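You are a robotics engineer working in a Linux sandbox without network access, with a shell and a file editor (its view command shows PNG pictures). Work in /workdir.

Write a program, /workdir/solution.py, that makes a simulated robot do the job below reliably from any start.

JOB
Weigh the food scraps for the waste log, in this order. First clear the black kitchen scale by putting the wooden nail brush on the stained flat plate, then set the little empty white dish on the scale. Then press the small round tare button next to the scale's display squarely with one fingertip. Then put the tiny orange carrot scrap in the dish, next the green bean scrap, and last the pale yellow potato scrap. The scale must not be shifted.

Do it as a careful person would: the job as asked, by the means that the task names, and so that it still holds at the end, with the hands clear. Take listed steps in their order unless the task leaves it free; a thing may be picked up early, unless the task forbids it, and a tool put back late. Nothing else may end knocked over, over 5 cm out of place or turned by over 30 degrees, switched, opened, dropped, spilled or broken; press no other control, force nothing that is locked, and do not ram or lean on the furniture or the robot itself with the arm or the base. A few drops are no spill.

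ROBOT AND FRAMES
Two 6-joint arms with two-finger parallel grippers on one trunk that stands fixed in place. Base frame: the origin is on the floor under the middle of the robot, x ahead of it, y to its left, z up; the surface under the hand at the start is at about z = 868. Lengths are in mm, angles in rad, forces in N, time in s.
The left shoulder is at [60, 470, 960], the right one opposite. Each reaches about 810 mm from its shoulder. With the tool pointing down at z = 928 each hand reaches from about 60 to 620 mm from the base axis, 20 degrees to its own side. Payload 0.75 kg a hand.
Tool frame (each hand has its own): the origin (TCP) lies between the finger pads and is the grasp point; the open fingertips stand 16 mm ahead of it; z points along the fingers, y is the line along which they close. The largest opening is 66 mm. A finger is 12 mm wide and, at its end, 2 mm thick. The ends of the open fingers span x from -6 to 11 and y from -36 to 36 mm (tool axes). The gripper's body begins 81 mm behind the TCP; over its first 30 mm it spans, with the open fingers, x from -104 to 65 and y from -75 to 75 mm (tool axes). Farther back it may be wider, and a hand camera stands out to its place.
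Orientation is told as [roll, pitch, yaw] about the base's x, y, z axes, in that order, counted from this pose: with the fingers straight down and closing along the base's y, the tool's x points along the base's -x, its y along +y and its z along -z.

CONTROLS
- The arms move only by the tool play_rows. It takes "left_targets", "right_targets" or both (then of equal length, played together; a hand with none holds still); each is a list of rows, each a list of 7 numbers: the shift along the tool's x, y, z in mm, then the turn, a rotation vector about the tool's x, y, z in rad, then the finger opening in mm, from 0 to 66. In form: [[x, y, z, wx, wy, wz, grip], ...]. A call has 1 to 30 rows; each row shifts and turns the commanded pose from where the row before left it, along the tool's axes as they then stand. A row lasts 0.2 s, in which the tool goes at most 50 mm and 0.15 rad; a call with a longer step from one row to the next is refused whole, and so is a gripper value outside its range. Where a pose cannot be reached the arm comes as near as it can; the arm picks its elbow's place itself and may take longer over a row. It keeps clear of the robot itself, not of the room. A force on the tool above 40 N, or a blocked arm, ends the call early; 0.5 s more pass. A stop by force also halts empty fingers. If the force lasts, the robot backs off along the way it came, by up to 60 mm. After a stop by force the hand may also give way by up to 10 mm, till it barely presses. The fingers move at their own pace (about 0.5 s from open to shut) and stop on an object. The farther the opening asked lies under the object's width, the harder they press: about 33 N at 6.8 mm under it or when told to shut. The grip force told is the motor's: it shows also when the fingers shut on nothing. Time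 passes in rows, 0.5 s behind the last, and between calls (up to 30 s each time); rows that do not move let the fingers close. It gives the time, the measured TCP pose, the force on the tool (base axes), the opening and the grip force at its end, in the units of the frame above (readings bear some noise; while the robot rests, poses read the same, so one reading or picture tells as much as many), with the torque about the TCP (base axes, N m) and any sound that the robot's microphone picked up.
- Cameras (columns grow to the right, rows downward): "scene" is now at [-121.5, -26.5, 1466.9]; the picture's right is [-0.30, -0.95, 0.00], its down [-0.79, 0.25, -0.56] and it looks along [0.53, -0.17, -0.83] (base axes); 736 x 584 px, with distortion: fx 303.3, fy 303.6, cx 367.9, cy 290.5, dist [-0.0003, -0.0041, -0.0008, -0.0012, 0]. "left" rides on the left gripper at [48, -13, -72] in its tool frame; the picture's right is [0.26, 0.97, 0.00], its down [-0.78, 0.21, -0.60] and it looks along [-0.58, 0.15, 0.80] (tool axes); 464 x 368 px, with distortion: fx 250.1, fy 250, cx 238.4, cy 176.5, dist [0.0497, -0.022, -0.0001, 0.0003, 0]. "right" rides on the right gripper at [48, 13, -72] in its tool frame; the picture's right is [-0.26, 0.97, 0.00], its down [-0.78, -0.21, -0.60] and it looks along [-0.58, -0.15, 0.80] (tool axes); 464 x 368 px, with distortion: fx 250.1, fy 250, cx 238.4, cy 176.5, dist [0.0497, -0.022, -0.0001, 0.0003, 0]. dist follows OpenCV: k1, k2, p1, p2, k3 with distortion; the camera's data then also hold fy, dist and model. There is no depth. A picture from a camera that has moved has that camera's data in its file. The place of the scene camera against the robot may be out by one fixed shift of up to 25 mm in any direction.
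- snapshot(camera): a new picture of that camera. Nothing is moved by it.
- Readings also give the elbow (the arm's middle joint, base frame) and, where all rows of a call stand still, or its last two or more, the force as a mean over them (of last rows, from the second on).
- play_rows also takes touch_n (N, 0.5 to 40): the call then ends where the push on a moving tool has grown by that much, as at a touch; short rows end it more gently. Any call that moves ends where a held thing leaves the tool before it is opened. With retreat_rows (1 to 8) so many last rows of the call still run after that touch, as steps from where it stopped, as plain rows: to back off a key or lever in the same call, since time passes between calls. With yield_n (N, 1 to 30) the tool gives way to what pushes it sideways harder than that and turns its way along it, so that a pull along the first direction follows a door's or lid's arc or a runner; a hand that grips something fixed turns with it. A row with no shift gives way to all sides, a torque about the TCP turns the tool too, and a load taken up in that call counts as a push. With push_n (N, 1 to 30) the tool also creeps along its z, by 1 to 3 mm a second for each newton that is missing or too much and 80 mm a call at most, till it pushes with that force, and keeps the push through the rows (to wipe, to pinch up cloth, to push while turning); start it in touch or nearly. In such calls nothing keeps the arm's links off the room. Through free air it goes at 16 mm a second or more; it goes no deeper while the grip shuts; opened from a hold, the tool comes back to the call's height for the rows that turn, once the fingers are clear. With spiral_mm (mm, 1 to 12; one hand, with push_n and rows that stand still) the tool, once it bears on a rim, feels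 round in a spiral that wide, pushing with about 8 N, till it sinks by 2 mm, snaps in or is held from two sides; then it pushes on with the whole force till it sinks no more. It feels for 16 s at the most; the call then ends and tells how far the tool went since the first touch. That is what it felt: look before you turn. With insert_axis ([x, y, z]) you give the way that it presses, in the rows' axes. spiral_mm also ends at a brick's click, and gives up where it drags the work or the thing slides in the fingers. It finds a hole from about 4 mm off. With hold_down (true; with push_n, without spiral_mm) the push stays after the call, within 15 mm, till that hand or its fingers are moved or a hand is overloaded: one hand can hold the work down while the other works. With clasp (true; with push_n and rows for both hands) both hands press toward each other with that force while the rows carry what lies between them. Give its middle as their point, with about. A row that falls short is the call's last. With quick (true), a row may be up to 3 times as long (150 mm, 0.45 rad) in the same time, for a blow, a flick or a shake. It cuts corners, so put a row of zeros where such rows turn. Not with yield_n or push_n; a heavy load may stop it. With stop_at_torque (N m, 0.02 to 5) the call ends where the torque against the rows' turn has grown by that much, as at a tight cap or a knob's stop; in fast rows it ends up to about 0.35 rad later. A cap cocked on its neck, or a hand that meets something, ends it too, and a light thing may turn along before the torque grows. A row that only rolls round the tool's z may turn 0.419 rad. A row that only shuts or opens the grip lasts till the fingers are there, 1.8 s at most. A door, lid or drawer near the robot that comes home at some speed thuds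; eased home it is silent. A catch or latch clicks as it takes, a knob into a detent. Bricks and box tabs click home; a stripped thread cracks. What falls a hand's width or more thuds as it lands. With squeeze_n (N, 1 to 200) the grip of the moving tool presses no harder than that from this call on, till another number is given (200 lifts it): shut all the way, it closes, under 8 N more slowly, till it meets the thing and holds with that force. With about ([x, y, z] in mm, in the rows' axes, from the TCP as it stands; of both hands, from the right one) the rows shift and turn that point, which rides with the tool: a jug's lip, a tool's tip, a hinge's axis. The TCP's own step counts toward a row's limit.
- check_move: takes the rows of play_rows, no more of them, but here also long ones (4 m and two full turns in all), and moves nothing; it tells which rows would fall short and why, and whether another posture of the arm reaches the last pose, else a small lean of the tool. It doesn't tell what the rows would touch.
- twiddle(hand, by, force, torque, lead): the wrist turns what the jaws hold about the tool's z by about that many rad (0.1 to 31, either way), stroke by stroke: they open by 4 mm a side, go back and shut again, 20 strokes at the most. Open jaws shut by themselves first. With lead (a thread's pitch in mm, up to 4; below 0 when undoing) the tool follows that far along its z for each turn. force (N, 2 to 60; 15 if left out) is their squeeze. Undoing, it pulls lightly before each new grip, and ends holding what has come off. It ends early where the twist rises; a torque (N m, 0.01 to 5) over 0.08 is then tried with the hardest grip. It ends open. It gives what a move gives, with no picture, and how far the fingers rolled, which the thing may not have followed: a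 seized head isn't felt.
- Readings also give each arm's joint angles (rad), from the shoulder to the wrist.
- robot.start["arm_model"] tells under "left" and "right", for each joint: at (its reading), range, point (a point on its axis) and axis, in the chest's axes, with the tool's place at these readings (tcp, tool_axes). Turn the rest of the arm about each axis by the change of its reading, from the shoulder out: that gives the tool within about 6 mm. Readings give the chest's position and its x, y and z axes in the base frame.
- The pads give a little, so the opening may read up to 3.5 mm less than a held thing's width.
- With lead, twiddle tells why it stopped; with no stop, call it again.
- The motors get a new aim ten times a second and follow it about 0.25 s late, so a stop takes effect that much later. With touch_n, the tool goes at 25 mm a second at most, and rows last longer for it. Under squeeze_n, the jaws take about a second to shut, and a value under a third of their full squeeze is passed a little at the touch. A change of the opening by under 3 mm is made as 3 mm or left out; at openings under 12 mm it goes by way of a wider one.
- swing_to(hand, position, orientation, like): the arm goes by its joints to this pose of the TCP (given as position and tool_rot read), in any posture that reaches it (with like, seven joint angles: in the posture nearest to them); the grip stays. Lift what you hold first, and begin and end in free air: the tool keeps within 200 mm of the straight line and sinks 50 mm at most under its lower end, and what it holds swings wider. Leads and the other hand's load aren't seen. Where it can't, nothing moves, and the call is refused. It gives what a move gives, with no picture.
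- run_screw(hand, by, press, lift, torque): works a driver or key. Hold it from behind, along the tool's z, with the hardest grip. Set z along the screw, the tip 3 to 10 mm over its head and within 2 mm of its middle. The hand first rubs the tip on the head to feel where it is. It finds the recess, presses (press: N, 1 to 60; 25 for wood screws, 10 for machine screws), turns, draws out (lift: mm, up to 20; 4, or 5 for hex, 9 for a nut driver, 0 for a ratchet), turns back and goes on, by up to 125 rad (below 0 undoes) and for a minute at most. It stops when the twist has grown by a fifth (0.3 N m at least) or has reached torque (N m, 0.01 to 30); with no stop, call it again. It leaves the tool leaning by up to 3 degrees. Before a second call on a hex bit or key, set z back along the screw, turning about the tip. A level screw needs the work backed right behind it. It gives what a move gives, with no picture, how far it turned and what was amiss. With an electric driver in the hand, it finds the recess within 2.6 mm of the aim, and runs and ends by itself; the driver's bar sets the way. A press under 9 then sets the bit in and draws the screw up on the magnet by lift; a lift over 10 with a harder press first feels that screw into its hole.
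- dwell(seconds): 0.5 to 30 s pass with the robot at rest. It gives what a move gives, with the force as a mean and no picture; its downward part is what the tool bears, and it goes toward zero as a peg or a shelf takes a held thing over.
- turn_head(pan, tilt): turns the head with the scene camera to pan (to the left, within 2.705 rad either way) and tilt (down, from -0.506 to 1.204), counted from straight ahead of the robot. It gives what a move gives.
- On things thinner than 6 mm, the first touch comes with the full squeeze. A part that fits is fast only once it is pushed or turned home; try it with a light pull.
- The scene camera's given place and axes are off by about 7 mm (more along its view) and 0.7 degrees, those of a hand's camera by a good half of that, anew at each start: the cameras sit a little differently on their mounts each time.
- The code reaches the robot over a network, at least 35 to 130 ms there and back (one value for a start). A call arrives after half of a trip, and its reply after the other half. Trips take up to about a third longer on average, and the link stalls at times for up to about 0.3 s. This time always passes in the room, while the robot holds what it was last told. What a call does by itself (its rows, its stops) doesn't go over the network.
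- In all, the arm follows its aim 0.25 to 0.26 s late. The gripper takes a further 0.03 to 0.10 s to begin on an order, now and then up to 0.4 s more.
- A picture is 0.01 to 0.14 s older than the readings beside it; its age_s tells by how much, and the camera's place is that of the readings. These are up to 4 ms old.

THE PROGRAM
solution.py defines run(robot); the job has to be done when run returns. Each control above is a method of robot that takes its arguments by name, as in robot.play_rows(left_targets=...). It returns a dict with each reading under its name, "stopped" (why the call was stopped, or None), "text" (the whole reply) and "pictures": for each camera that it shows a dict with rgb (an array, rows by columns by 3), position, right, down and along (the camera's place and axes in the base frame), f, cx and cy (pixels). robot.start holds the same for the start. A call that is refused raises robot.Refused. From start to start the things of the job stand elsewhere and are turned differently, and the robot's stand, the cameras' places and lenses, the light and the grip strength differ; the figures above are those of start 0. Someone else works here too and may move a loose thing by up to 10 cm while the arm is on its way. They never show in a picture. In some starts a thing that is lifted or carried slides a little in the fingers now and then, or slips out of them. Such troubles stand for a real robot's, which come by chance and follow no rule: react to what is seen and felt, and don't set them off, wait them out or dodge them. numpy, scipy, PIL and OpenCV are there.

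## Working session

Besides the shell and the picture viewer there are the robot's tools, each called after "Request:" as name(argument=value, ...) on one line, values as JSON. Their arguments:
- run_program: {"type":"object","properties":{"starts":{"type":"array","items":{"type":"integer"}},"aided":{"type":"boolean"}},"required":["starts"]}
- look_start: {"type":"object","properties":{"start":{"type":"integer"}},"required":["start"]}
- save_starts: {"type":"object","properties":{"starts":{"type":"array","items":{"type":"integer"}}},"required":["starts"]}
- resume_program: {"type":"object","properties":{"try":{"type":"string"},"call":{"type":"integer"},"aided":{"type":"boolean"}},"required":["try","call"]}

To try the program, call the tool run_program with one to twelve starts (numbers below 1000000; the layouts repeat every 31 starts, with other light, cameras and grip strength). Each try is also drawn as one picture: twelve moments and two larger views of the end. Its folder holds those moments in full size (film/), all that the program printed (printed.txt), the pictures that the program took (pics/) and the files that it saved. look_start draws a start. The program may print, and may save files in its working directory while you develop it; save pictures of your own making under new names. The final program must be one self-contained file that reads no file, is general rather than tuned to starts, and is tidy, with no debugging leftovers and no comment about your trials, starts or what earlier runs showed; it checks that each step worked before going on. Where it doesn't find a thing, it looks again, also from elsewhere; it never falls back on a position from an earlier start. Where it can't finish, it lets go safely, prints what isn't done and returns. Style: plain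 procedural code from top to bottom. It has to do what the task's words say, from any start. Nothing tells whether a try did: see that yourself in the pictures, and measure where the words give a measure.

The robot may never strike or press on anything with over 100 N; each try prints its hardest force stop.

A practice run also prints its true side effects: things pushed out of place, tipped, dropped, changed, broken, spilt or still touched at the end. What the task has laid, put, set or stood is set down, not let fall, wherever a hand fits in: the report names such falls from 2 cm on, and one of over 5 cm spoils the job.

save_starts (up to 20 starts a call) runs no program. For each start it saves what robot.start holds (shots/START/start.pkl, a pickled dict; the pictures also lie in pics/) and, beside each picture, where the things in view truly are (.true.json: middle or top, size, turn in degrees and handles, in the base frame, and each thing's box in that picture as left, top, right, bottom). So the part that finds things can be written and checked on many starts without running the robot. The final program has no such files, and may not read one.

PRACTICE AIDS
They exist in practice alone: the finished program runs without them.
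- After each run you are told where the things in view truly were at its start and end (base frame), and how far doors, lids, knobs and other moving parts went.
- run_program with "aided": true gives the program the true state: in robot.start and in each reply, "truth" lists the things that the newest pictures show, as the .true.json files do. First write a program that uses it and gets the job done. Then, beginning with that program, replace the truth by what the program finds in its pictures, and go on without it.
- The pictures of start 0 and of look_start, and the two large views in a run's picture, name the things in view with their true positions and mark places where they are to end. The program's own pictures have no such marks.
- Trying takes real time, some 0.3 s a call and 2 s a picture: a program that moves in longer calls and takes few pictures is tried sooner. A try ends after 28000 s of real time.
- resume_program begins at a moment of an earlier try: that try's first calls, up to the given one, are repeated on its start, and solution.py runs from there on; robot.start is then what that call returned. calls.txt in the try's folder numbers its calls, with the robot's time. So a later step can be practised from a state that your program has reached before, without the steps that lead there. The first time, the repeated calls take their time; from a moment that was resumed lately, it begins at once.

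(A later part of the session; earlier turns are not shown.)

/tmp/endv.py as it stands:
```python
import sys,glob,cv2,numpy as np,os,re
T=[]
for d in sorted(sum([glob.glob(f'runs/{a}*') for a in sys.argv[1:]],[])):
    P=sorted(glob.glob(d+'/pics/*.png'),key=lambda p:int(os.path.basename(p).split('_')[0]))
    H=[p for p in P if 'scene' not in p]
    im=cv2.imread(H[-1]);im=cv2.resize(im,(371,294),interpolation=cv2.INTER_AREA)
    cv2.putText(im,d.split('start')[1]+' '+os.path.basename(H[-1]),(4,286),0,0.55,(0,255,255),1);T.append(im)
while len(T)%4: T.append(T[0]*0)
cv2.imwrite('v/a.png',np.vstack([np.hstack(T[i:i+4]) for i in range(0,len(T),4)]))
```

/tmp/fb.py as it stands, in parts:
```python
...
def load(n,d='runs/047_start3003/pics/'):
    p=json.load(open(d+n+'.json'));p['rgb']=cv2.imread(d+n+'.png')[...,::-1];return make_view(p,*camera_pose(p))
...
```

Request:
run_program(starts=[4012,4013,4014,4015,4016,4017,4018,4019,4020,4021,4022,4023], aided=false)

```text
start 4012: the program ran to its end; ended at 399 s after 255 calls; force stops 0; side effects: none; picture: runs/052_start4012/film.png
truly, at the start (base frame, mm): nail brush middle [325.0, 40.0, 903.0], turned -75.0 degrees; used plate middle [550.0, 13.0, 878.0], turned -90.0 degrees; tablet dish middle [358.0, 265.0, 883.0], turned -144.0 degrees; kitchen scale pan top [325.0, 40.0, 886.0], turned -75.0 degrees; kitchen scale tare button middle [239.0, -40.0, 887.0], slid to -0.0 (shut 0.0, open 2.0); carrot scrap middle [451.0, -119.0, 871.0], turned -158.0 degrees; bean scrap middle [396.0, -167.0, 871.0], turned -36.0 degrees; potato scrap middle [365.0, -132.0, 871.0], turned -75.0 degrees; kitchen scale middle [308.0, 35.0, 877.0], turned -75.0 degrees; dial middle [290.0, -267.0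, 916.0], turned to 0.0 degrees (shut 0.0, open 355.0); kitchen timer middle [290.0, -267.0, 885.0], turned -90.0 degrees; top bench drawer unit drawer middle [468.0, 150.0, 744.0], slid to 0.0 (shut 0.0, open 475.0)
truly, at the end (base frame, mm): nail brush middle [532.0, -1.0, 891.0], turned -44.0 degrees; used plate middle [550.0, 13.0, 878.0], turned -90.0 degrees; tablet dish middle [323.0, 36.0, 901.0], turned -173.0 degrees; kitchen scale pan top [325.0, 40.0, 886.0], turned -75.0 degrees; kitchen scale tare button middle [239.0, -40.0, 887.0], slid to -0.0 (shut 0.0, open 2.0); carrot scrap middle [343.0, 40.0, 897.0], turned -117.0 degrees; bean scrap middle [318.0, 22.0, 897.0], turned 61.0 degrees; potato scrap middle [327.0, 56.0, 897.0], turned -122.0 degrees; kitchen scale middle [308.0, 35.0, 877.0], turned -75.0 degrees; dial middle [290.0, -267.0, 916.0], turned to 0.0 degrees (shut 0.0, open 355.0); kitchen timer middle [290.0, -267.0, 885.0], turned -90.0 degrees
truly, parts that move: kitchen scale tare button slides from 0 (shut) to 2 (open) mm: -0 at the start, -0 to 2 on the way, -0 at the end; dial turns from 0 (shut) to 355 (open) degrees: 0 at the start, 0 to 0 on the way, 0 at the end; top bench drawer unit drawer slides from 0 (shut) to 475 (open) mm: 0 at the start, 0 to 0 on the way, 0 at the end; second bench drawer unit drawer slides from 0 (shut) to 475 (open) mm: 0 at the start, 0 to 0 on the way, 0 at the end; red stop button slides from 0 (shut) to 4 (open) mm: -0 at the start, -0 to -0 on the way, -0 at the end; green wash button slides from 0 (shut) to 4 (open) mm: -0 at the start, -0 to -0 on the way, -0 at the end; belt switch turns from 0 (shut) to 50 (open) degrees: 0 at the start, 0 to 0 on the way, 0 at the end; left bench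 cupboard door turns from 0 (shut) to 108 (open) degrees: 0 at the start, 0 to 0 on the way, 0 at the end
Done: the brush is on the plate, the scale is tared and the three scraps are in the dish.

start 4013: the program ran to its end; ended at 513 s after 350 calls; force stops 0; side effects: none; picture: runs/052_start4013/film.png
truly, at the start (base frame, mm): nail brush middle [337.0, 56.0, 903.0], turned -86.0 degrees; used plate middle [550.0, 83.0, 878.0], turned -90.0 degrees; tablet dish middle [358.0, 293.0, 883.0], turned 27.0 degrees; kitchen scale pan top [337.0, 56.0, 886.0], turned -86.0 degrees; kitchen scale tare button middle [237.0, -6.0, 887.0], slid to -0.0 (shut 0.0, open 2.0); carrot scrap middle [209.0, -91.0, 871.0], turned 8.0 degrees; bean scrap middle [406.0, -188.0, 871.0], turned 133.0 degrees; potato scrap middle [345.0, -195.0, 871.0], turned 111.0 degrees; kitchen scale middle [319.0, 55.0, 877.0], turned -86.0 degrees; dial middle [290.0, -197.0, 916.0], turned to 0.0 degrees (shut 0.0, open 355.0); kitchen timer middle [290.0, -197.0, 885.0], turned -90.0 degrees; top bench drawer unit drawer middle [468.0, 200.0, 744.0], slid to 0.0 (shut 0.0, open 475.0)
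truly, at the end (base frame, mm): nail brush middle [544.0, 90.0, 891.0], turned -39.0 degrees; used plate middle [550.0, 83.0, 878.0], turned -90.0 degrees; tablet dish middle [343.0, 52.0, 901.0], turned -4.0 degrees; kitchen scale pan top [337.0, 56.0, 886.0], turned -86.0 degrees; kitchen scale tare button middle [237.0, -6.0, 887.0], slid to -0.0 (shut 0.0, open 2.0); carrot scrap middle [364.0, 59.0, 897.0], turned 72.0 degrees; bean scrap middle [335.0, 42.0, 897.0], turned -118.0 degrees; potato scrap middle [341.0, 78.0, 897.0], turned 162.0 degrees; kitchen scale middle [319.0, 55.0, 877.0], turned -86.0 degrees; dial middle [290.0, -197.0, 916.0], turned to 0.0 degrees (shut 0.0, open 355.0); kitchen timer middle [290.0, -197.0, 885.0], turned -90.0 degrees
truly, parts that move: kitchen scale tare button slides from 0 (shut) to 2 (open) mm: -0 at the start, -0 to 2 on the way, -0 at the end; dial turns from 0 (shut) to 355 (open) degrees: 0 at the start, 0 to 0 on the way, 0 at the end; top bench drawer unit drawer slides from 0 (shut) to 475 (open) mm: 0 at the start, 0 to 0 on the way, 0 at the end; second bench drawer unit drawer slides from 0 (shut) to 475 (open) mm: 0 at the start, 0 to 0 on the way, 0 at the end; red stop button slides from 0 (shut) to 4 (open) mm: -0 at the start, -0 to -0 on the way, -0 at the end; green wash button slides from 0 (shut) to 4 (open) mm: -0 at the start, -0 to -0 on the way, -0 at the end; belt switch turns from 0 (shut) to 50 (open) degrees: 0 at the start, 0 to 0 on the way, 0 at the end; left bench cupboard door turns from 0 (shut) to 108 (open) degrees: 0 at the start, 0 to 0 on the way, 0 at the end
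At 123 s a move was stopped in row 7 (left hand): the held thing left the tool.
Done: the brush is on the plate, the scale is tared and the three scraps are in the dish.

start 4014: the program ran to its end; ended at 365 s after 241 calls; force stops 0; side effects: none; picture: runs/052_start4014/film.png
truly, at the start (base frame, mm): nail brush middle [360.0, -45.0, 903.0], turned -105.0 degrees; used plate middle [591.0, -65.0, 878.0], turned 178.0 degrees; tablet dish middle [416.0, 175.0, 883.0], turned 100.0 degrees; kitchen scale pan top [360.0, -45.0, 886.0], turned -105.0 degrees; kitchen scale tare button middle [246.0, -72.0, 887.0], slid to -0.0 (shut 0.0, open 2.0); carrot scrap middle [269.0, -211.0, 871.0], turned -81.0 degrees; bean scrap middle [356.0, -282.0, 871.0], turned -136.0 degrees; potato scrap middle [408.0, -309.0, 871.0], turned 111.0 degrees; kitchen scale middle [343.0, -40.0, 877.0], turned -105.0 degrees; dial middle [290.0, -352.0, 916.0], turned to 0.0 degrees (shut 0.0, open 355.0); kitchen timer middle [290.0, -352.0, 885.0], turned -90.0 degrees; top bench drawer unit drawer middle [468.0, 200.0, 744.0], slid to 0.0 (shut 0.0, open 475.0)
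truly, at the end (base frame, mm): nail brush middle [584.0, -64.0, 891.0], turned -142.0 degrees; used plate middle [591.0, -65.0, 878.0], turned 178.0 degrees; tablet dish middle [352.0, -41.0, 901.0], turned 74.0 degrees; kitchen scale pan top [360.0, -45.0, 886.0], turned -105.0 degrees; kitchen scale tare button middle [246.0, -72.0, 887.0], slid to -0.0 (shut 0.0, open 2.0); carrot scrap middle [345.0, -25.0, 897.0], turned -124.0 degrees; bean scrap middle [368.0, -42.0, 897.0], turned -128.0 degrees; potato scrap middle [339.0, -56.0, 897.0], turned 54.0 degrees; kitchen scale middle [343.0, -40.0, 877.0], turned -105.0 degrees; dial middle [290.0, -352.0, 916.0], turned to 0.0 degrees (shut 0.0, open 355.0); kitchen timer middle [290.0, -352.0, 885.0], turned -90.0 degrees
truly, parts that move: kitchen scale tare button slides from 0 (shut) to 2 (open) mm: -0 at the start, -0 to 2 on the way, -0 at the end; dial turns from 0 (shut) to 355 (open) degrees: 0 at the start, 0 to 0 on the way, 0 at the end; top bench drawer unit drawer slides from 0 (shut) to 475 (open) mm: 0 at the start, 0 to 0 on the way, 0 at the end; second bench drawer unit drawer slides from 0 (shut) to 475 (open) mm: 0 at the start, 0 to 0 on the way, 0 at the end; red stop button slides from 0 (shut) to 4 (open) mm: -0 at the start, -0 to -0 on the way, -0 at the end; left bench cupboard door turns from 0 (shut) to 108 (open) degrees: 0 at the start, 0 to 0 on the way, 0 at the end
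Done: the brush is on the plate, the scale is tared and the three scraps are in the dish.

start 4015: the program ran to its end; ended at 449 s after 315 calls; force stops 0; side effects: none; picture: runs/052_start4015/film.png
truly, at the start (base frame, mm): nail brush middle [348.0, 31.0, 903.0], turned -90.0 degrees; used plate middle [577.0, 48.0, 878.0], turned -84.0 degrees; tablet dish middle [377.0, 286.0, 883.0], turned 157.0 degrees; kitchen scale pan top [348.0, 31.0, 886.0], turned -90.0 degrees; kitchen scale tare button middle [244.0, -24.0, 887.0], slid to -0.0 (shut 0.0, open 2.0); carrot scrap middle [329.0, -89.0, 871.0], turned -149.0 degrees; bean scrap middle [454.0, -88.0, 871.0], turned -157.0 degrees; potato scrap middle [387.0, -236.0, 871.0], turned -178.0 degrees; kitchen scale middle [330.0, 31.0, 877.0], turned -90.0 degrees; dial middle [290.0, -249.0, 916.0], turned to 0.0 degrees (shut 0.0, open 355.0); kitchen timer middle [290.0, -249.0, 885.0], turned -90.0 degrees; top bench drawer unit drawer middle [468.0, 200.0, 744.0], slid to 0.0 (shut 0.0, open 475.0)
truly, at the end (base frame, mm): nail brush middle [579.0, 49.0, 891.0], turned -39.0 degrees; used plate middle [577.0, 48.0, 878.0], turned -84.0 degrees; tablet dish middle [358.0, 22.0, 901.0], turned 140.0 degrees; kitchen scale pan top [348.0, 31.0, 886.0], turned -90.0 degrees; kitchen scale tare button middle [244.0, -24.0, 887.0], slid to -0.0 (shut 0.0, open 2.0); carrot scrap middle [374.0, 30.0, 897.0], turned -88.0 degrees; bean scrap middle [351.0, 12.0, 897.0], turned -117.0 degrees; potato scrap middle [351.0, 39.0, 897.0], turned -116.0 degrees; kitchen scale middle [330.0, 31.0, 877.0], turned -90.0 degrees; dial middle [290.0, -249.0, 916.0], turned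 to 0.0 degrees (shut 0.0, open 355.0); kitchen timer middle [290.0, -249.0, 885.0], turned -90.0 degrees
truly, parts that move: kitchen scale tare button slides from 0 (shut) to 2 (open) mm: -0 at the start, -0 to 2 on the way, -0 at the end; dial turns from 0 (shut) to 355 (open) degrees: 0 at the start, 0 to 0 on the way, 0 at the end; top bench drawer unit drawer slides from 0 (shut) to 475 (open) mm: 0 at the start, 0 to 0 on the way, 0 at the end; second bench drawer unit drawer slides from 0 (shut) to 475 (open) mm: 0 at the start, 0 to 0 on the way, 0 at the end; red stop button slides from 0 (shut) to 4 (open) mm: -0 at the start, -0 to -0 on the way, -0 at the end; green wash button slides from 0 (shut) to 4 (open) mm: -0 at the start, -0 to -0 on the way, -0 at the end; belt switch turns from 0 (shut) to 50 (open) degrees: 0 at the start, 0 to 0 on the way, 0 at the end; left bench cupboard door turns from 0 (shut) to 108 (open) degrees: 0 at the start, 0 to 0 on the way, 0 at the end
At 300 s a move was stopped in row 4 (right hand): the held thing left the tool.
Done: the brush is on the plate, the scale is tared and the three scraps are in the dish.

start 4016: the program ran to its end; ended at 369 s after 241 calls; force stops 0; side effects: carrot scrap was let fall 3 cm into its place; picture: runs/052_start4016/film.png
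truly, at the start (base frame, mm): nail brush middle [348.0, 53.0, 903.0], turned -90.0 degrees; used plate middle [635.0, 94.0, 878.0], turned -67.0 degrees; tablet dish middle [397.0, 279.0, 883.0], turned 29.0 degrees; kitchen scale pan top [348.0, 53.0, 886.0], turned -90.0 degrees; kitchen scale tare button middle [244.0, -2.0, 887.0], slid to -0.0 (shut 0.0, open 2.0); carrot scrap middle [430.0, -137.0, 871.0], turned -10.0 degrees; bean scrap middle [378.0, -214.0, 871.0], turned 9.0 degrees; potato scrap middle [423.0, -54.0, 871.0], turned -155.0 degrees; kitchen scale middle [330.0, 53.0, 877.0], turned -90.0 degrees; dial middle [290.0, -227.0, 916.0], turned to 0.0 degrees (shut 0.0, open 355.0); kitchen timer middle [290.0, -227.0, 885.0], turned -90.0 degrees; top bench drawer unit drawer middle [468.0, 300.0, 744.0], slid to 0.0 (shut 0.0, open 475.0)
truly, at the end (base frame, mm): nail brush middle [634.0, 95.0, 891.0], turned -33.0 degrees; used plate middle [635.0, 94.0, 878.0], turned -67.0 degrees; tablet dish middle [357.0, 47.0, 901.0], turned 9.0 degrees; kitchen scale pan top [348.0, 53.0, 886.0], turned -90.0 degrees; kitchen scale tare button middle [244.0, -2.0, 887.0], slid to -0.0 (shut 0.0, open 2.0); carrot scrap middle [375.0, 45.0, 897.0], turned 73.0 degrees; bean scrap middle [353.0, 38.0, 897.0], turned 61.0 degrees; potato scrap middle [352.0, 65.0, 897.0], turned 169.0 degrees; kitchen scale middle [330.0, 53.0, 877.0], turned -90.0 degrees; dial middle [290.0, -227.0, 916.0], turned to 0.0 degrees (shut 0.0, open 355.0); kitchen timer middle [290.0, -227.0, 885.0], turned -90.0 degrees
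truly, parts that move: kitchen scale tare button slides from 0 (shut) to 2 (open) mm: -0 at the start, -0 to 2 on the way, -0 at the end; dial turns from 0 (shut) to 355 (open) degrees: 0 at the start, 0 to 0 on the way, 0 at the end; top bench drawer unit drawer slides from 0 (shut) to 475 (open) mm: 0 at the start, 0 to 0 on the way, 0 at the end; second bench drawer unit drawer slides from 0 (shut) to 475 (open) mm: 0 at the start, 0 to 0 on the way, 0 at the end; red stop button slides from 0 (shut) to 4 (open) mm: -0 at the start, -0 to -0 on the way, -0 at the end; green wash button slides from 0 (shut) to 4 (open) mm: -0 at the start, -0 to -0 on the way, -0 at the end; belt switch turns from 0 (shut) to 50 (open) degrees: 0 at the start, 0 to 0 on the way, 0 at the end; left bench cupboard door turns from 0 (shut) to 108 (open) degrees: 0 at the start, 0 to 0 on the way, 0 at the end
At 213 s a move was stopped in row 19 (right hand): the held thing left the tool.
Done: the brush is on the plate, the scale is tared and the three scraps are in the dish.

start 4017: the program ran to its end; ended at 419 s after 269 calls; force stops 0; side effects: none; picture: runs/052_start4017/film.png
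truly, at the start (base frame, mm): nail brush middle [398.0, 20.0, 903.0], turned -90.0 degrees; used plate middle [621.0, 44.0, 878.0], turned 91.0 degrees; tablet dish middle [461.0, 270.0, 883.0], turned -98.0 degrees; kitchen scale pan top [398.0, 20.0, 886.0], turned -90.0 degrees; kitchen scale tare button middle [294.0, -35.0, 887.0], slid to -0.0 (shut 0.0, open 2.0); carrot scrap middle [438.0, -149.0, 871.0], turned 62.0 degrees; bean scrap middle [466.0, -190.0, 871.0], turned -30.0 degrees; potato scrap middle [498.0, -280.0, 871.0], turned 123.0 degrees; kitchen scale middle [380.0, 20.0, 877.0], turned -90.0 degrees; dial middle [340.0, -260.0, 916.0], turned to 0.0 degrees (shut 0.0, open 355.0); kitchen timer middle [340.0, -260.0, 885.0], turned -90.0 degrees; top bench drawer unit drawer middle [518.0, 150.0, 744.0], slid to 0.0 (shut 0.0, open 475.0)
truly, at the end (base frame, mm): nail brush middle [621.0, 47.0, 891.0], turned -37.0 degrees; used plate middle [621.0, 44.0, 878.0], turned 91.0 degrees; tablet dish middle [411.0, 13.0, 901.0], turned -124.0 degrees; kitchen scale pan top [398.0, 20.0, 886.0], turned -90.0 degrees; kitchen scale tare button middle [294.0, -35.0, 887.0], slid to -0.0 (shut 0.0, open 2.0); carrot scrap middle [432.0, 20.0, 897.0], turned 62.0 degrees; bean scrap middle [405.0, 4.0, 897.0], turned 53.0 degrees; potato scrap middle [413.0, 31.0, 897.0], turned 67.0 degrees; kitchen scale middle [380.0, 20.0, 877.0], turned -90.0 degrees; dial middle [340.0, -260.0, 916.0], turned to 0.0 degrees (shut 0.0, open 355.0); kitchen timer middle [340.0, -260.0, 885.0], turned -90.0 degrees
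truly, parts that move: kitchen scale tare button slides from 0 (shut) to 2 (open) mm: -0 at the start, -0 to 2 on the way, -0 at the end; dial turns from 0 (shut) to 355 (open) degrees: 0 at the start, 0 to 0 on the way, 0 at the end; top bench drawer unit drawer slides from 0 (shut) to 475 (open) mm: 0 at the start, 0 to 0 on the way, 0 at the end; second bench drawer unit drawer slides from 0 (shut) to 475 (open) mm: 0 at the start, 0 to 0 on the way, 0 at the end; red stop button slides from 0 (shut) to 4 (open) mm: -0 at the start, -0 to -0 on the way, -0 at the end; green wash button slides from 0 (shut) to 4 (open) mm: -0 at the start, -0 to -0 on the way, -0 at the end; belt switch turns from 0 (shut) to 50 (open) degrees: 0 at the start, 0 to 0 on the way, 0 at the end; left bench cupboard door turns from 0 (shut) to 108 (open) degrees: 0 at the start, 0 to 0 on the way, 0 at the end
Done: the brush is on the plate, the scale is tared and the three scraps are in the dish.

start 4018: the program ran to its end; ended at 423 s after 294 calls; force stops 0; side effects: none; picture: runs/052_start4018/film.png
truly, at the start (base frame, mm): nail brush middle [348.0, 35.0, 903.0], turned -90.0 degrees; used plate middle [628.0, 92.0, 878.0], turned -127.0 degrees; tablet dish middle [354.0, 329.0, 883.0], turned -114.0 degrees; kitchen scale pan top [348.0, 35.0, 886.0], turned -90.0 degrees; kitchen scale tare button middle [244.0, -20.0, 887.0], slid to -0.0 (shut 0.0, open 2.0); carrot scrap middle [244.0, -173.0, 871.0], turned -27.0 degrees; bean scrap middle [380.0, -213.0, 871.0], turned -59.0 degrees; potato scrap middle [451.0, -307.0, 871.0], turned -49.0 degrees; kitchen scale middle [330.0, 35.0, 877.0], turned -90.0 degrees; dial middle [290.0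, -245.0, 916.0], turned to 0.0 degrees (shut 0.0, open 355.0); kitchen timer middle [290.0, -245.0, 885.0], turned -90.0 degrees; top bench drawer unit drawer middle [468.0, 300.0, 744.0], slid to 0.0 (shut 0.0, open 475.0)
truly, at the end (base frame, mm): nail brush middle [630.0, 98.0, 891.0], turned -33.0 degrees; used plate middle [628.0, 92.0, 878.0], turned -127.0 degrees; tablet dish middle [360.0, 35.0, 901.0], turned -145.0 degrees; kitchen scale pan top [348.0, 35.0, 886.0], turned -90.0 degrees; kitchen scale tare button middle [244.0, -20.0, 887.0], slid to -0.0 (shut 0.0, open 2.0); carrot scrap middle [380.0, 43.0, 897.0], turned 71.0 degrees; bean scrap middle [352.0, 26.0, 897.0], turned -122.0 degrees; potato scrap middle [355.0, 57.0, 897.0], turned 75.0 degrees; kitchen scale middle [330.0, 35.0, 877.0], turned -90.0 degrees; dial middle [290.0, -245.0, 916.0], turned to 0.0 degrees (shut 0.0, open 355.0); kitchen timer middle [290.0, -245.0, 885.0], turned -90.0 degrees
truly, parts that move: kitchen scale tare button slides from 0 (shut) to 2 (open) mm: -0 at the start, -0 to 2 on the way, -0 at the end; dial turns from 0 (shut) to 355 (open) degrees: 0 at the start, 0 to 0 on the way, 0 at the end; top bench drawer unit drawer slides from 0 (shut) to 475 (open) mm: 0 at the start, 0 to 0 on the way, 0 at the end; second bench drawer unit drawer slides from 0 (shut) to 475 (open) mm: 0 at the start, 0 to 0 on the way, 0 at the end; red stop button slides from 0 (shut) to 4 (open) mm: -0 at the start, -0 to -0 on the way, -0 at the end; green wash button slides from 0 (shut) to 4 (open) mm: -0 at the start, -0 to -0 on the way, -0 at the end; belt switch turns from 0 (shut) to 50 (open) degrees: 0 at the start, 0 to 0 on the way, 0 at the end; left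 bench cupboard door turns from 0 (shut) to 108 (open) degrees: 0 at the start, 0 to 0 on the way, 0 at the end
Done: the brush is on the plate, the scale is tared and the three scraps are in the dish.

start 4019: the program ran to its end; ended at 491 s after 328 calls; force stops 0; side effects: none; picture: runs/052_start4019/film.png
truly, at the start (base frame, mm): nail brush middle [354.0, 56.0, 903.0], turned -96.0 degrees; used plate middle [647.0, 77.0, 878.0], turned -163.0 degrees; tablet dish middle [367.0, 299.0, 883.0], turned 126.0 degrees; kitchen scale pan top [354.0, 56.0, 886.0], turned -96.0 degrees; kitchen scale tare button middle [245.0, 12.0, 887.0], slid to -0.0 (shut 0.0, open 2.0); carrot scrap middle [346.0, -166.0, 871.0], turned 143.0 degrees; bean scrap middle [334.0, -115.0, 871.0], turned -129.0 degrees; potato scrap middle [427.0, -238.0, 871.0], turned -133.0 degrees; kitchen scale middle [336.0, 58.0, 877.0], turned -96.0 degrees; dial middle [290.0, -232.0, 916.0], turned to 0.0 degrees (shut 0.0, open 355.0); kitchen timer middle [290.0, -232.0, 885.0], turned -90.0 degrees; top bench drawer unit drawer middle [468.0, 200.0, 744.0], slid to 0.0 (shut 0.0, open 475.0)
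truly, at the end (base frame, mm): nail brush middle [644.0, 83.0, 891.0], turned -34.0 degrees; used plate middle [647.0, 77.0, 878.0], turned -163.0 degrees; tablet dish middle [359.0, 47.0, 901.0], turned 97.0 degrees; kitchen scale pan top [354.0, 56.0, 886.0], turned -96.0 degrees; kitchen scale tare button middle [245.0, 12.0, 887.0], slid to -0.0 (shut 0.0, open 2.0); carrot scrap middle [377.0, 58.0, 897.0], turned 151.0 degrees; bean scrap middle [355.0, 41.0, 897.0], turned -119.0 degrees; potato scrap middle [359.0, 65.0, 897.0], turned -115.0 degrees; kitchen scale middle [336.0, 58.0, 877.0], turned -96.0 degrees; dial middle [290.0, -232.0, 916.0], turned to 0.0 degrees (shut 0.0, open 355.0); kitchen timer middle [290.0, -232.0, 885.0], turned -90.0 degrees
truly, parts that move: kitchen scale tare button slides from 0 (shut) to 2 (open) mm: -0 at the start, -0 to 2 on the way, -0 at the end; dial turns from 0 (shut) to 355 (open) degrees: 0 at the start, 0 to 0 on the way, 0 at the end; top bench drawer unit drawer slides from 0 (shut) to 475 (open) mm: 0 at the start, 0 to 0 on the way, 0 at the end; second bench drawer unit drawer slides from 0 (shut) to 475 (open) mm: 0 at the start, 0 to 0 on the way, 0 at the end; red stop button slides from 0 (shut) to 4 (open) mm: -0 at the start, -0 to -0 on the way, -0 at the end; green wash button slides from 0 (shut) to 4 (open) mm: -0 at the start, -0 to -0 on the way, -0 at the end; belt switch turns from 0 (shut) to 50 (open) degrees: 0 at the start, 0 to 0 on the way, 0 at the end; main switch turns from 0 (shut) to 90 (open) degrees: 0 at the start, 0 to 0 on the way, 0 at the end
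Done: the brush is on the plate, the scale is tared and the three scraps are in the dish.

start 4020: the program ran to its end; ended at 517 s after 354 calls; force stops 0; side effects: none; picture: runs/052_start4020/film.png
truly, at the start (base frame, mm): nail brush middle [348.0, 29.0, 903.0], turned -90.0 degrees; used plate middle [630.0, 119.0, 878.0], turned -15.0 degrees; tablet dish middle [359.0, 296.0, 883.0], turned 67.0 degrees; kitchen scale pan top [348.0, 29.0, 886.0], turned -90.0 degrees; kitchen scale tare button middle [244.0, -26.0, 887.0], slid to -0.0 (shut 0.0, open 2.0); carrot scrap middle [233.0, -227.0, 871.0], turned -177.0 degrees; potato scrap middle [386.0, -88.0, 871.0], turned 11.0 degrees; kitchen scale middle [330.0, 29.0, 877.0], turned -90.0 degrees; dial middle [290.0, -251.0, 916.0], turned to 0.0 degrees (shut 0.0, open 355.0); kitchen timer middle [290.0, -251.0, 885.0], turned -90.0 degrees; top bench drawer unit drawer middle [468.0, 300.0, 744.0], slid to 0.0 (shut 0.0, open 475.0)
truly, at the end (base frame, mm): nail brush middle [628.0, 124.0, 891.0], turned -32.0 degrees; used plate middle [630.0, 119.0, 878.0], turned -15.0 degrees; tablet dish middle [339.0, 34.0, 901.0], turned 43.0 degrees; kitchen scale pan top [348.0, 29.0, 886.0], turned -90.0 degrees; kitchen scale tare button middle [244.0, -26.0, 887.0], slid to -0.0 (shut 0.0, open 2.0); carrot scrap middle [355.0, 36.0, 897.0], turned 60.0 degrees; bean scrap middle [333.0, 28.0, 897.0], turned 153.0 degrees; potato scrap middle [334.0, 56.0, 897.0], turned 62.0 degrees; kitchen scale middle [330.0, 29.0, 877.0], turned -90.0 degrees; dial middle [290.0, -251.0, 916.0], turned to 0.0 degrees (shut 0.0, open 355.0); kitchen timer middle [290.0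, -251.0, 885.0], turned -90.0 degrees
truly, parts that move: kitchen scale tare button slides from 0 (shut) to 2 (open) mm: -0 at the start, -0 to 2 on the way, -0 at the end; dial turns from 0 (shut) to 355 (open) degrees: 0 at the start, 0 to 0 on the way, 0 at the end; top bench drawer unit drawer slides from 0 (shut) to 475 (open) mm: 0 at the start, 0 to 0 on the way, 0 at the end; second bench drawer unit drawer slides from 0 (shut) to 475 (open) mm: 0 at the start, 0 to 0 on the way, 0 at the end; red stop button slides from 0 (shut) to 4 (open) mm: -0 at the start, -0 to -0 on the way, -0 at the end; green wash button slides from 0 (shut) to 4 (open) mm: -0 at the start, -0 to -0 on the way, -0 at the end; belt switch turns from 0 (shut) to 50 (open) degrees: 0 at the start, 0 to 0 on the way, 0 at the end; left bench cupboard door turns from 0 (shut) to 108 (open) degrees: 0 at the start, 0 to 0 on the way, 0 at the end
At 216 s a move was stopped in row 6 (right hand): the held thing left the tool.
Done: the brush is on the plate, the scale is tared and the three scraps are in the dish.

start 4021: the program ran to its end; ended at 375 s after 250 calls; force stops 0; side effects: none; picture: runs/052_start4021/film.png
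truly, at the start (base frame, mm): nail brush middle [380.0, 16.0, 903.0], turned -95.0 degrees; used plate middle [600.0, -9.0, 878.0], turned -90.0 degrees; tablet dish middle [422.0, 218.0, 883.0], turned -149.0 degrees; kitchen scale pan top [380.0, 16.0, 886.0], turned -95.0 degrees; kitchen scale tare button middle [272.0, -31.0, 887.0], slid to -0.0 (shut 0.0, open 2.0); carrot scrap middle [285.0, -198.0, 871.0], turned -67.0 degrees; bean scrap middle [427.0, -280.0, 871.0], turned -160.0 degrees; potato scrap middle [392.0, -244.0, 871.0], turned 59.0 degrees; kitchen scale middle [362.0, 17.0, 877.0], turned -95.0 degrees; dial middle [340.0, -289.0, 916.0], turned to 0.0 degrees (shut 0.0, open 355.0); kitchen timer middle [340.0, -289.0, 885.0], turned -90.0 degrees; top bench drawer unit drawer middle [518.0, 150.0, 744.0], slid to 0.0 (shut 0.0, open 475.0)
truly, at the end (base frame, mm): nail brush middle [590.0, -6.0, 891.0], turned -138.0 degrees; used plate middle [600.0, -9.0, 878.0], turned -90.0 degrees; tablet dish middle [383.0, 20.0, 901.0], turned -166.0 degrees; kitchen scale pan top [380.0, 16.0, 886.0], turned -95.0 degrees; kitchen scale tare button middle [272.0, -31.0, 887.0], slid to -0.0 (shut 0.0, open 2.0); carrot scrap middle [402.0, 27.0, 897.0], turned -125.0 degrees; bean scrap middle [380.0, 10.0, 897.0], turned -124.0 degrees; potato scrap middle [379.0, 44.0, 897.0], turned 77.0 degrees; kitchen scale middle [362.0, 17.0, 877.0], turned -95.0 degrees; dial middle [340.0, -289.0, 916.0], turned to 0.0 degrees (shut 0.0, open 355.0); kitchen timer middle [340.0, -289.0, 885.0], turned -90.0 degrees
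truly, parts that move: kitchen scale tare button slides from 0 (shut) to 2 (open) mm: -0 at the start, -0 to 2 on the way, -0 at the end; dial turns from 0 (shut) to 355 (open) degrees: 0 at the start, 0 to 0 on the way, 0 at the end; top bench drawer unit drawer slides from 0 (shut) to 475 (open) mm: 0 at the start, 0 to 0 on the way, 0 at the end; second bench drawer unit drawer slides from 0 (shut) to 475 (open) mm: 0 at the start, 0 to 0 on the way, 0 at the end; red stop button slides from 0 (shut) to 4 (open) mm: -0 at the start, -0 to -0 on the way, -0 at the end; green wash button slides from 0 (shut) to 4 (open) mm: -0 at the start, -0 to -0 on the way, -0 at the end; left bench cupboard door turns from 0 (shut) to 108 (open) degrees: 0 at the start, 0 to 0 on the way, 0 at the end
Done: the brush is on the plate, the scale is tared and the three scraps are in the dish.

start 4022: the program ran to its end; ended at 367 s after 251 calls; force stops 0; side effects: none; picture: runs/052_start4022/film.png
truly, at the start (base frame, mm): nail brush middle [315.0, -99.0, 903.0], turned -86.0 degrees; used plate middle [583.0, -85.0, 878.0], turned 177.0 degrees; tablet dish middle [416.0, 121.0, 883.0], turned -158.0 degrees; kitchen scale pan top [315.0, -99.0, 886.0], turned -86.0 degrees; kitchen scale tare button middle [215.0, -161.0, 887.0], slid to -0.0 (shut 0.0, open 2.0); carrot scrap middle [371.0, -311.0, 871.0], turned 129.0 degrees; bean scrap middle [413.0, -293.0, 871.0], turned -28.0 degrees; potato scrap middle [442.0, -405.0, 871.0], turned -124.0 degrees; kitchen scale middle [297.0, -100.0, 877.0], turned -86.0 degrees; dial middle [290.0, -385.0, 916.0], turned to 0.0 degrees (shut 0.0, open 355.0); kitchen timer middle [290.0,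 -385.0, 885.0], turned -90.0 degrees; top bench drawer unit drawer middle [468.0, 150.0, 744.0], slid to 0.0 (shut 0.0, open 475.0)
truly, at the end (base frame, mm): nail brush middle [578.0, -92.0, 891.0], turned -145.0 degrees; used plate middle [583.0, -85.0, 878.0], turned 177.0 degrees; tablet dish middle [313.0, -92.0, 901.0], turned -176.0 degrees; kitchen scale pan top [315.0, -99.0, 886.0], turned -86.0 degrees; kitchen scale tare button middle [215.0, -161.0, 887.0], slid to -0.0 (shut 0.0, open 2.0); carrot scrap middle [309.0, -78.0, 897.0], turned -121.0 degrees; kitchen scale middle [297.0, -100.0, 877.0], turned -86.0 degrees; dial middle [290.0, -385.0, 916.0], turned to 0.0 degrees (shut 0.0, open 355.0); kitchen timer middle [290.0, -385.0, 885.0], turned -90.0 degrees
truly, parts that move: kitchen scale tare button slides from 0 (shut) to 2 (open) mm: -0 at the start, -0 to 2 on the way, -0 at the end; dial turns from 0 (shut) to 355 (open) degrees: 0 at the start, 0 to 0 on the way, 0 at the end; top bench drawer unit drawer slides from 0 (shut) to 475 (open) mm: 0 at the start, 0 to 0 on the way, 0 at the end; second bench drawer unit drawer slides from 0 (shut) to 475 (open) mm: 0 at the start, 0 to 0 on the way, 0 at the end; red stop button slides from 0 (shut) to 4 (open) mm: -0 at the start, -0 to -0 on the way, -0 at the end; green wash button slides from 0 (shut) to 4 (open) mm: -0 at the start, -0 to -0 on the way, -0 at the end; left bench cupboard door turns from 0 (shut) to 108 (open) degrees: 0 at the start, 0 to 0 on the way, 0 at the end
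Done: the brush is on the plate, the scale is tared and the three scraps are in the dish.

start 4023: the program ran to its end; ended at 415 s after 285 calls; force stops 0; side effects: none; picture: runs/052_start4023/film.png
truly, at the start (base frame, mm): nail brush middle [361.0, 98.0, 903.0], turned -84.0 degrees; used plate middle [589.0, 88.0, 878.0], turned -83.0 degrees; tablet dish middle [370.0, 319.0, 883.0], turned 156.0 degrees; kitchen scale pan top [361.0, 98.0, 886.0], turned -84.0 degrees; kitchen scale tare button middle [263.0, 33.0, 887.0], slid to -0.0 (shut 0.0, open 2.0); carrot scrap middle [409.0, -36.0, 871.0], turned -99.0 degrees; bean scrap middle [409.0, -206.0, 871.0], turned 59.0 degrees; kitchen scale middle [343.0, 96.0, 877.0], turned -84.0 degrees; dial middle [290.0, -204.0, 916.0], turned to 0.0 degrees (shut 0.0, open 355.0); kitchen timer middle [290.0, -204.0, 885.0], turned -90.0 degrees; top bench drawer unit drawer middle [468.0, 200.0, 744.0], slid to 0.0 (shut 0.0, open 475.0)
truly, at the end (base frame, mm): nail brush middle [591.0, 96.0, 891.0], turned -35.0 degrees; used plate middle [589.0, 88.0, 878.0], turned -83.0 degrees; tablet dish middle [362.0, 99.0, 901.0], turned 136.0 degrees; kitchen scale pan top [361.0, 98.0, 886.0], turned -84.0 degrees; kitchen scale tare button middle [263.0, 33.0, 887.0], slid to -0.0 (shut 0.0, open 2.0); carrot scrap middle [373.0, 108.0, 897.0], turned -130.0 degrees; bean scrap middle [358.0, 92.0, 897.0], turned 64.0 degrees; potato scrap middle [349.0, 109.0, 897.0], turned 155.0 degrees; kitchen scale middle [343.0, 96.0, 877.0], turned -84.0 degrees; dial middle [290.0, -204.0, 916.0], turned to 0.0 degrees (shut 0.0, open 355.0); kitchen timer middle [290.0, -204.0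, 885.0], turned -90.0 degrees
truly, parts that move: kitchen scale tare button slides from 0 (shut) to 2 (open) mm: -0 at the start, -0 to 2 on the way, -0 at the end; dial turns from 0 (shut) to 355 (open) degrees: 0 at the start, 0 to 0 on the way, 0 at the end; top bench drawer unit drawer slides from 0 (shut) to 475 (open) mm: 0 at the start, 0 to 0 on the way, 0 at the end; second bench drawer unit drawer slides from 0 (shut) to 475 (open) mm: 0 at the start, 0 to 0 on the way, 0 at the end; green wash button slides from 0 (shut) to 4 (open) mm: -0 at the start, -0 to -0 on the way, -0 at the end; red stop button slides from 0 (shut) to 4 (open) mm: -0 at the start, -0 to -0 on the way, -0 at the end; belt switch turns from 0 (shut) to 50 (open) degrees: 0 at the start, 0 to 0 on the way, 0 at the end; main switch turns from 0 (shut) to 90 (open) degrees: 0 at the start, 0 to 0 on the way, 0 at the end
Done: the brush is on the plate, the scale is tared and the three scraps are in the dish.
```

```bash
cd /workdir && python3 /tmp/endv.py 052 && cat > /tmp/disp.py <<'EOF'
import sys,glob,cv2,numpy as np,os,json,re
# the hand picture taken right before the first scene picture that follows the key press
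T=[]
for d in sorted(sum([glob.glob(f'runs/{a}*') for a in sys.argv[1:]],[])):
    P=sorted(glob.glob(d+'/pics/*.png'),key=lambda p:int(os.path.basename(p).split('_')[0]))
    C=[]
    for a,b in zip(P,P[1:]):
        if 'scene' in a or 'scene' not in b: continue
        j=json.load(open(a[:-4]+'.json'))
        C.append((a,j['position'][2]))
    print(d,[(os.path.basename(a)[:-4],round(z)) for a,z in C])
EOF
python3 /tmp/disp.py 052; head -c 1500 runs/052_start4022/calls.txt; ls runs/052_start4022 runs/052_start4022/film
```

```text
runs/052_start4012 [('000_right', 1157), ('017_right', 1131), ('026_left', 997), ('060_left', 1008), ('122_right', 1022), ('168_right', 1092), ('219_right', 1090), ('271_right', 1087), ('276_left', 1134)]
runs/052_start4013 [('000_right', 1157), ('017_right', 1132), ('026_left', 1013), ('037_left', 1015), ('071_left', 1004), ('088_left', 1003), ('142_right', 1023), ('213_right', 1094), ('266_right', 1089), ('380_right', 1098)]
runs/052_start4014 [('000_right', 1179), ('018_right', 1131), ('027_right', 987), ('065_left', 1012), ('119_right', 1024), ('173_right', 1089), ('221_right', 1089), ('270_right', 1092)]
runs/052_start4015 [('000_right', 1156), ('017_right', 1131), ('026_left', 984), ('065_left', 1022), ('078_left', 1006), ('147_right', 1019), ('197_right', 1090), ('249_right', 1060), ('298_right', 1087), ('345_right', 1089)]
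runs/052_start4016 [('000_right', 1156), ('017_right', 1131), ('026_left', 974), ('065_left', 1002), ('130_right', 1015), ('166_right', 1093), ('214_right', 1094), ('266_right', 1093)]
runs/052_start4017 [('000_right', 1157), ('017_right', 1131), ('026_left', 974), ('059_left', 1002), ('126_right', 1024), ('179_right', 1096), ('228_right', 1093), ('240_right', 993), ('296_right', 1095)]
runs/052_start4018 [('000_right', 1202), ('017_right', 1131), ('026_left', 982), ('063_left', 1003), ('125_right', 1021), ('180_right', 1093), ('244_right', 1094), ('324_right', 1094)]
runs/052_start4019 [('000_right', 1156), ('017_right', 1132), ('026_left', 982), ('058_left', 1006), ('117_left', 1026), ('184_right', 1093), ('195_right', 990), ('249_left', 1062), ('308_right', 1096), ('360_right', 1093)]
runs/052_start4020 [('000_right', 1190), ('017_right', 1131), ('026_left', 988), ('063_left', 1005), ('119_right', 1024), ('177_right', 1056), ('254_right', 1090), ('304_right', 1090), ('341_right', 1060), ('386_right', 1085)]
runs/052_start4021 [('000_right', 1158), ('018_right', 1131), ('027_right', 978), ('061_left', 1005), ('123_right', 1028), ('177_right', 1097), ('229_right', 1097), ('278_right', 1092)]
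runs/052_start4022 [('000_right', 1198), ('017_right', 1130), ('026_right', 995), ('067_left', 1001), ('130_right', 1025), ('180_right', 1090), ('230_right', 1090), ('279_right', 1091)]
runs/052_start4023 [('000_right', 1156), ('017_right', 1133), ('026_left', 994), ('063_left', 1004), ('118_left', 1026), ('200_left', 1094), ('266_right', 1091), ('315_right', 1096)]
1 5.7 s play_rows
2 8.9 s play_rows
3 10.0 s turn_head
4 10.1 s snapshot
5 16.4 s play_rows
6 16.4 s snapshot
7 19.5 s play_rows
8 19.6 s snapshot
9 25.9 s play_rows
10 29.2 s play_rows
11 29.2 s snapshot
12 32.5 s play_rows
13 32.5 s snapshot
14 37.6 s play_rows
15 37.6 s snapshot
16 38.3 s snapshot
17 44.7 s play_rows
18 44.7 s snapshot
19 46.8 s play_rows
20 46.9 s snapshot
21 48.9 s play_rows
22 50.3 s play_rows
23 52.1 s play_rows
24 57.5 s play_rows
25 57.6 s snapshot
26 60.0 s play_rows
27 60.8 s play_rows
28 61.5 s play_rows
29 62.3 s play_rows
30 63.0 s play_rows
31 63.8 s play_rows
32 64.6 s play_rows
33 65.4 s play_rows
34 66.2 s play_rows
35 66.9 s play_rows
36 67.7 s play_rows
37 68.4 s play_rows
38 69.2 s play_rows
39 70.0 s play_rows
40 70.7 s play_rows
41 71.5 s play_rows
42 72.9 s play_rows
43 75.5 s play_rows
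44 77.1 s play_rows
45 82.5 s play_rows
46 82.5 s snapshot
47 83.0 s snapshot
48 83.6 s snapshot
49 85.7 s play_rows
50 90.3 s play_rows
51 90.4 s snapshot
52 96.1 s play_rows
53 96.2 s snapshot
54 99.4 s play_rows
55 100.2 s play_rows
56 100.9 s play_rows
57 101.7 s play_rows
58 103.0 s play_rows
59 105.5 s play_rows
60 107.7 s play_rows
61 111.7 s play_rows
62 113.5 s play_rows
63 114.3 s play_rows
64 115.0 s play_rows
65 115.8 s play_rows
66 116.6 s play_rows
67 117.3 s play_rows
68 118.1 s play_rows
69 118.8 s play_rows
70 119.6 s play_rows
71 120.4 s play_rows
72 121.1 s play_rows
73 121.9 s play_rows
74 122.6 s play_rows
75 123.4 s play_rows
76 12runs/052_start4022:
calls.txt
film
film.png
pics
printed.txt
solution.py

runs/052_start4022/film:
00_0s.png
01_38s.png
02_58s.png
03_83s.png
04_114s.png
05_156s.png
06_173s.png
07_234s.png
08_295s.png
09_311s.png
10_355s.png
11_367s.png
```

View /workdir/v/a.png

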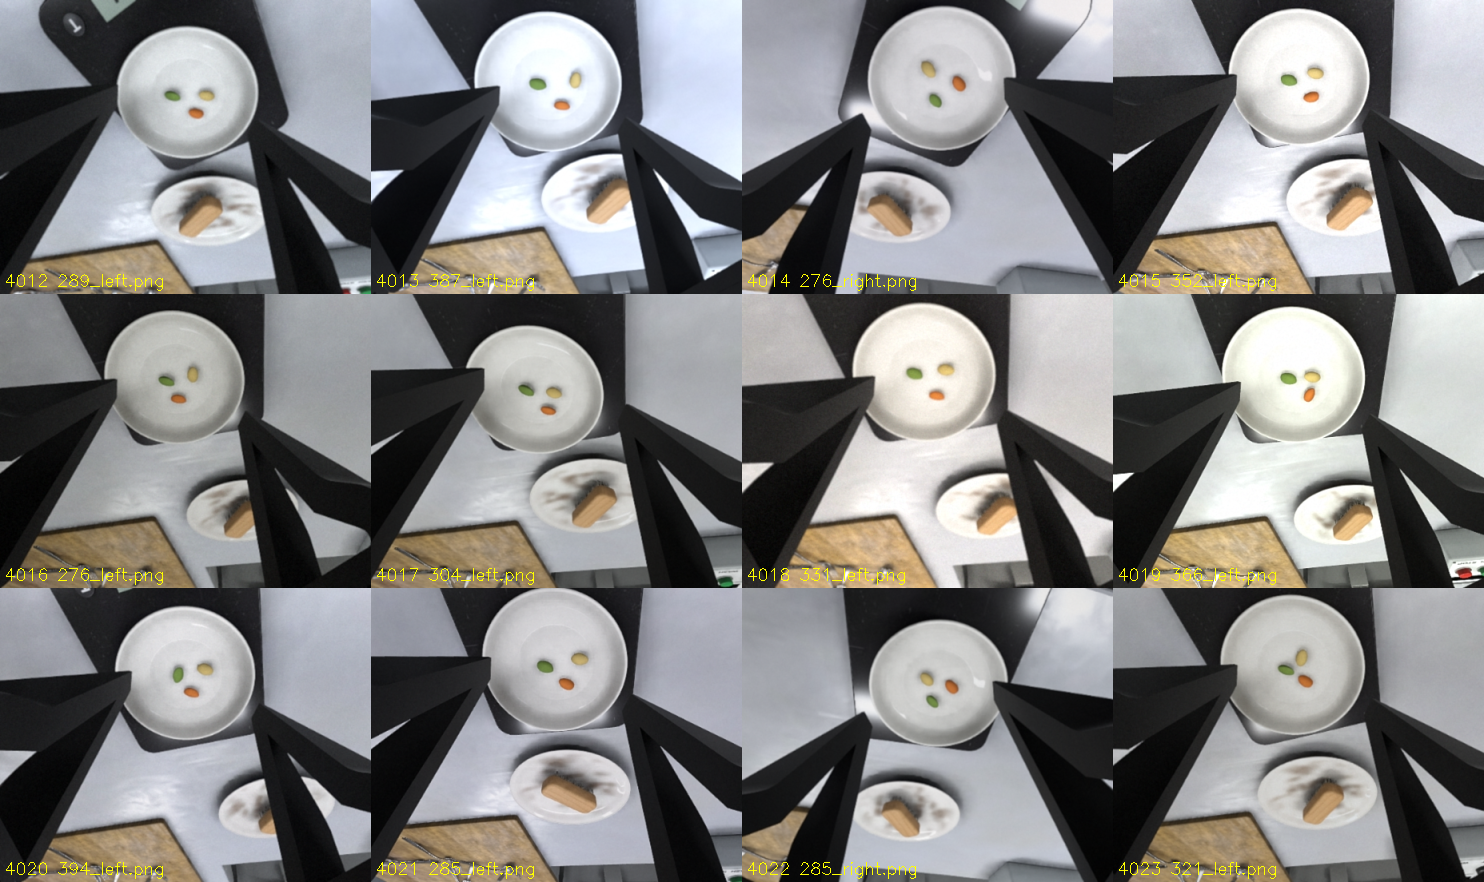

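```bash
cd /workdir && cat > /tmp/disp.py <<'EOF'
import sys,glob,cv2,numpy as np,os,json
T=[]
for d in sorted(sum([glob.glob(f'runs/{a}*') for a in sys.argv[1:]],[])):
    P=sorted(glob.glob(d+'/pics/*.png'),key=lambda p:int(os.path.basename(p).split('_')[0]))
    C=[]
    for k,(a,b) in enumerate(zip(P,P[1:])):
        if 'scene' in a or 'scene' not in b: continue
        z=json.load(open(a[:-4]+'.json'))['position'][2]
        n=int(os.path.basename(a).split('_')[0])
        if n>100 and 1010<z<1052 and 'scene' not in P[k-1] and 'scene' not in P[k-2]: C.append(a)
    a=C[0] if C else P[0]
    im=cv2.resize(cv2.imread(a),(348,276),interpolation=cv2.INTER_AREA)[::-1,::-1].copy()
    cv2.putText(im,d.split('start')[1]+' '+os.path.basename(a),(4,16),0,0.55,(0,255,255),1);T.append(im)
while len(T)%4: T.append(T[0]*0)
cv2.imwrite('v/b.png',np.vstack([np.hstack(T[i:i+4]) for i in range(0,len(T),4)]))
EOF
python3 /tmp/disp.py 052
```

```text
(no output)
```

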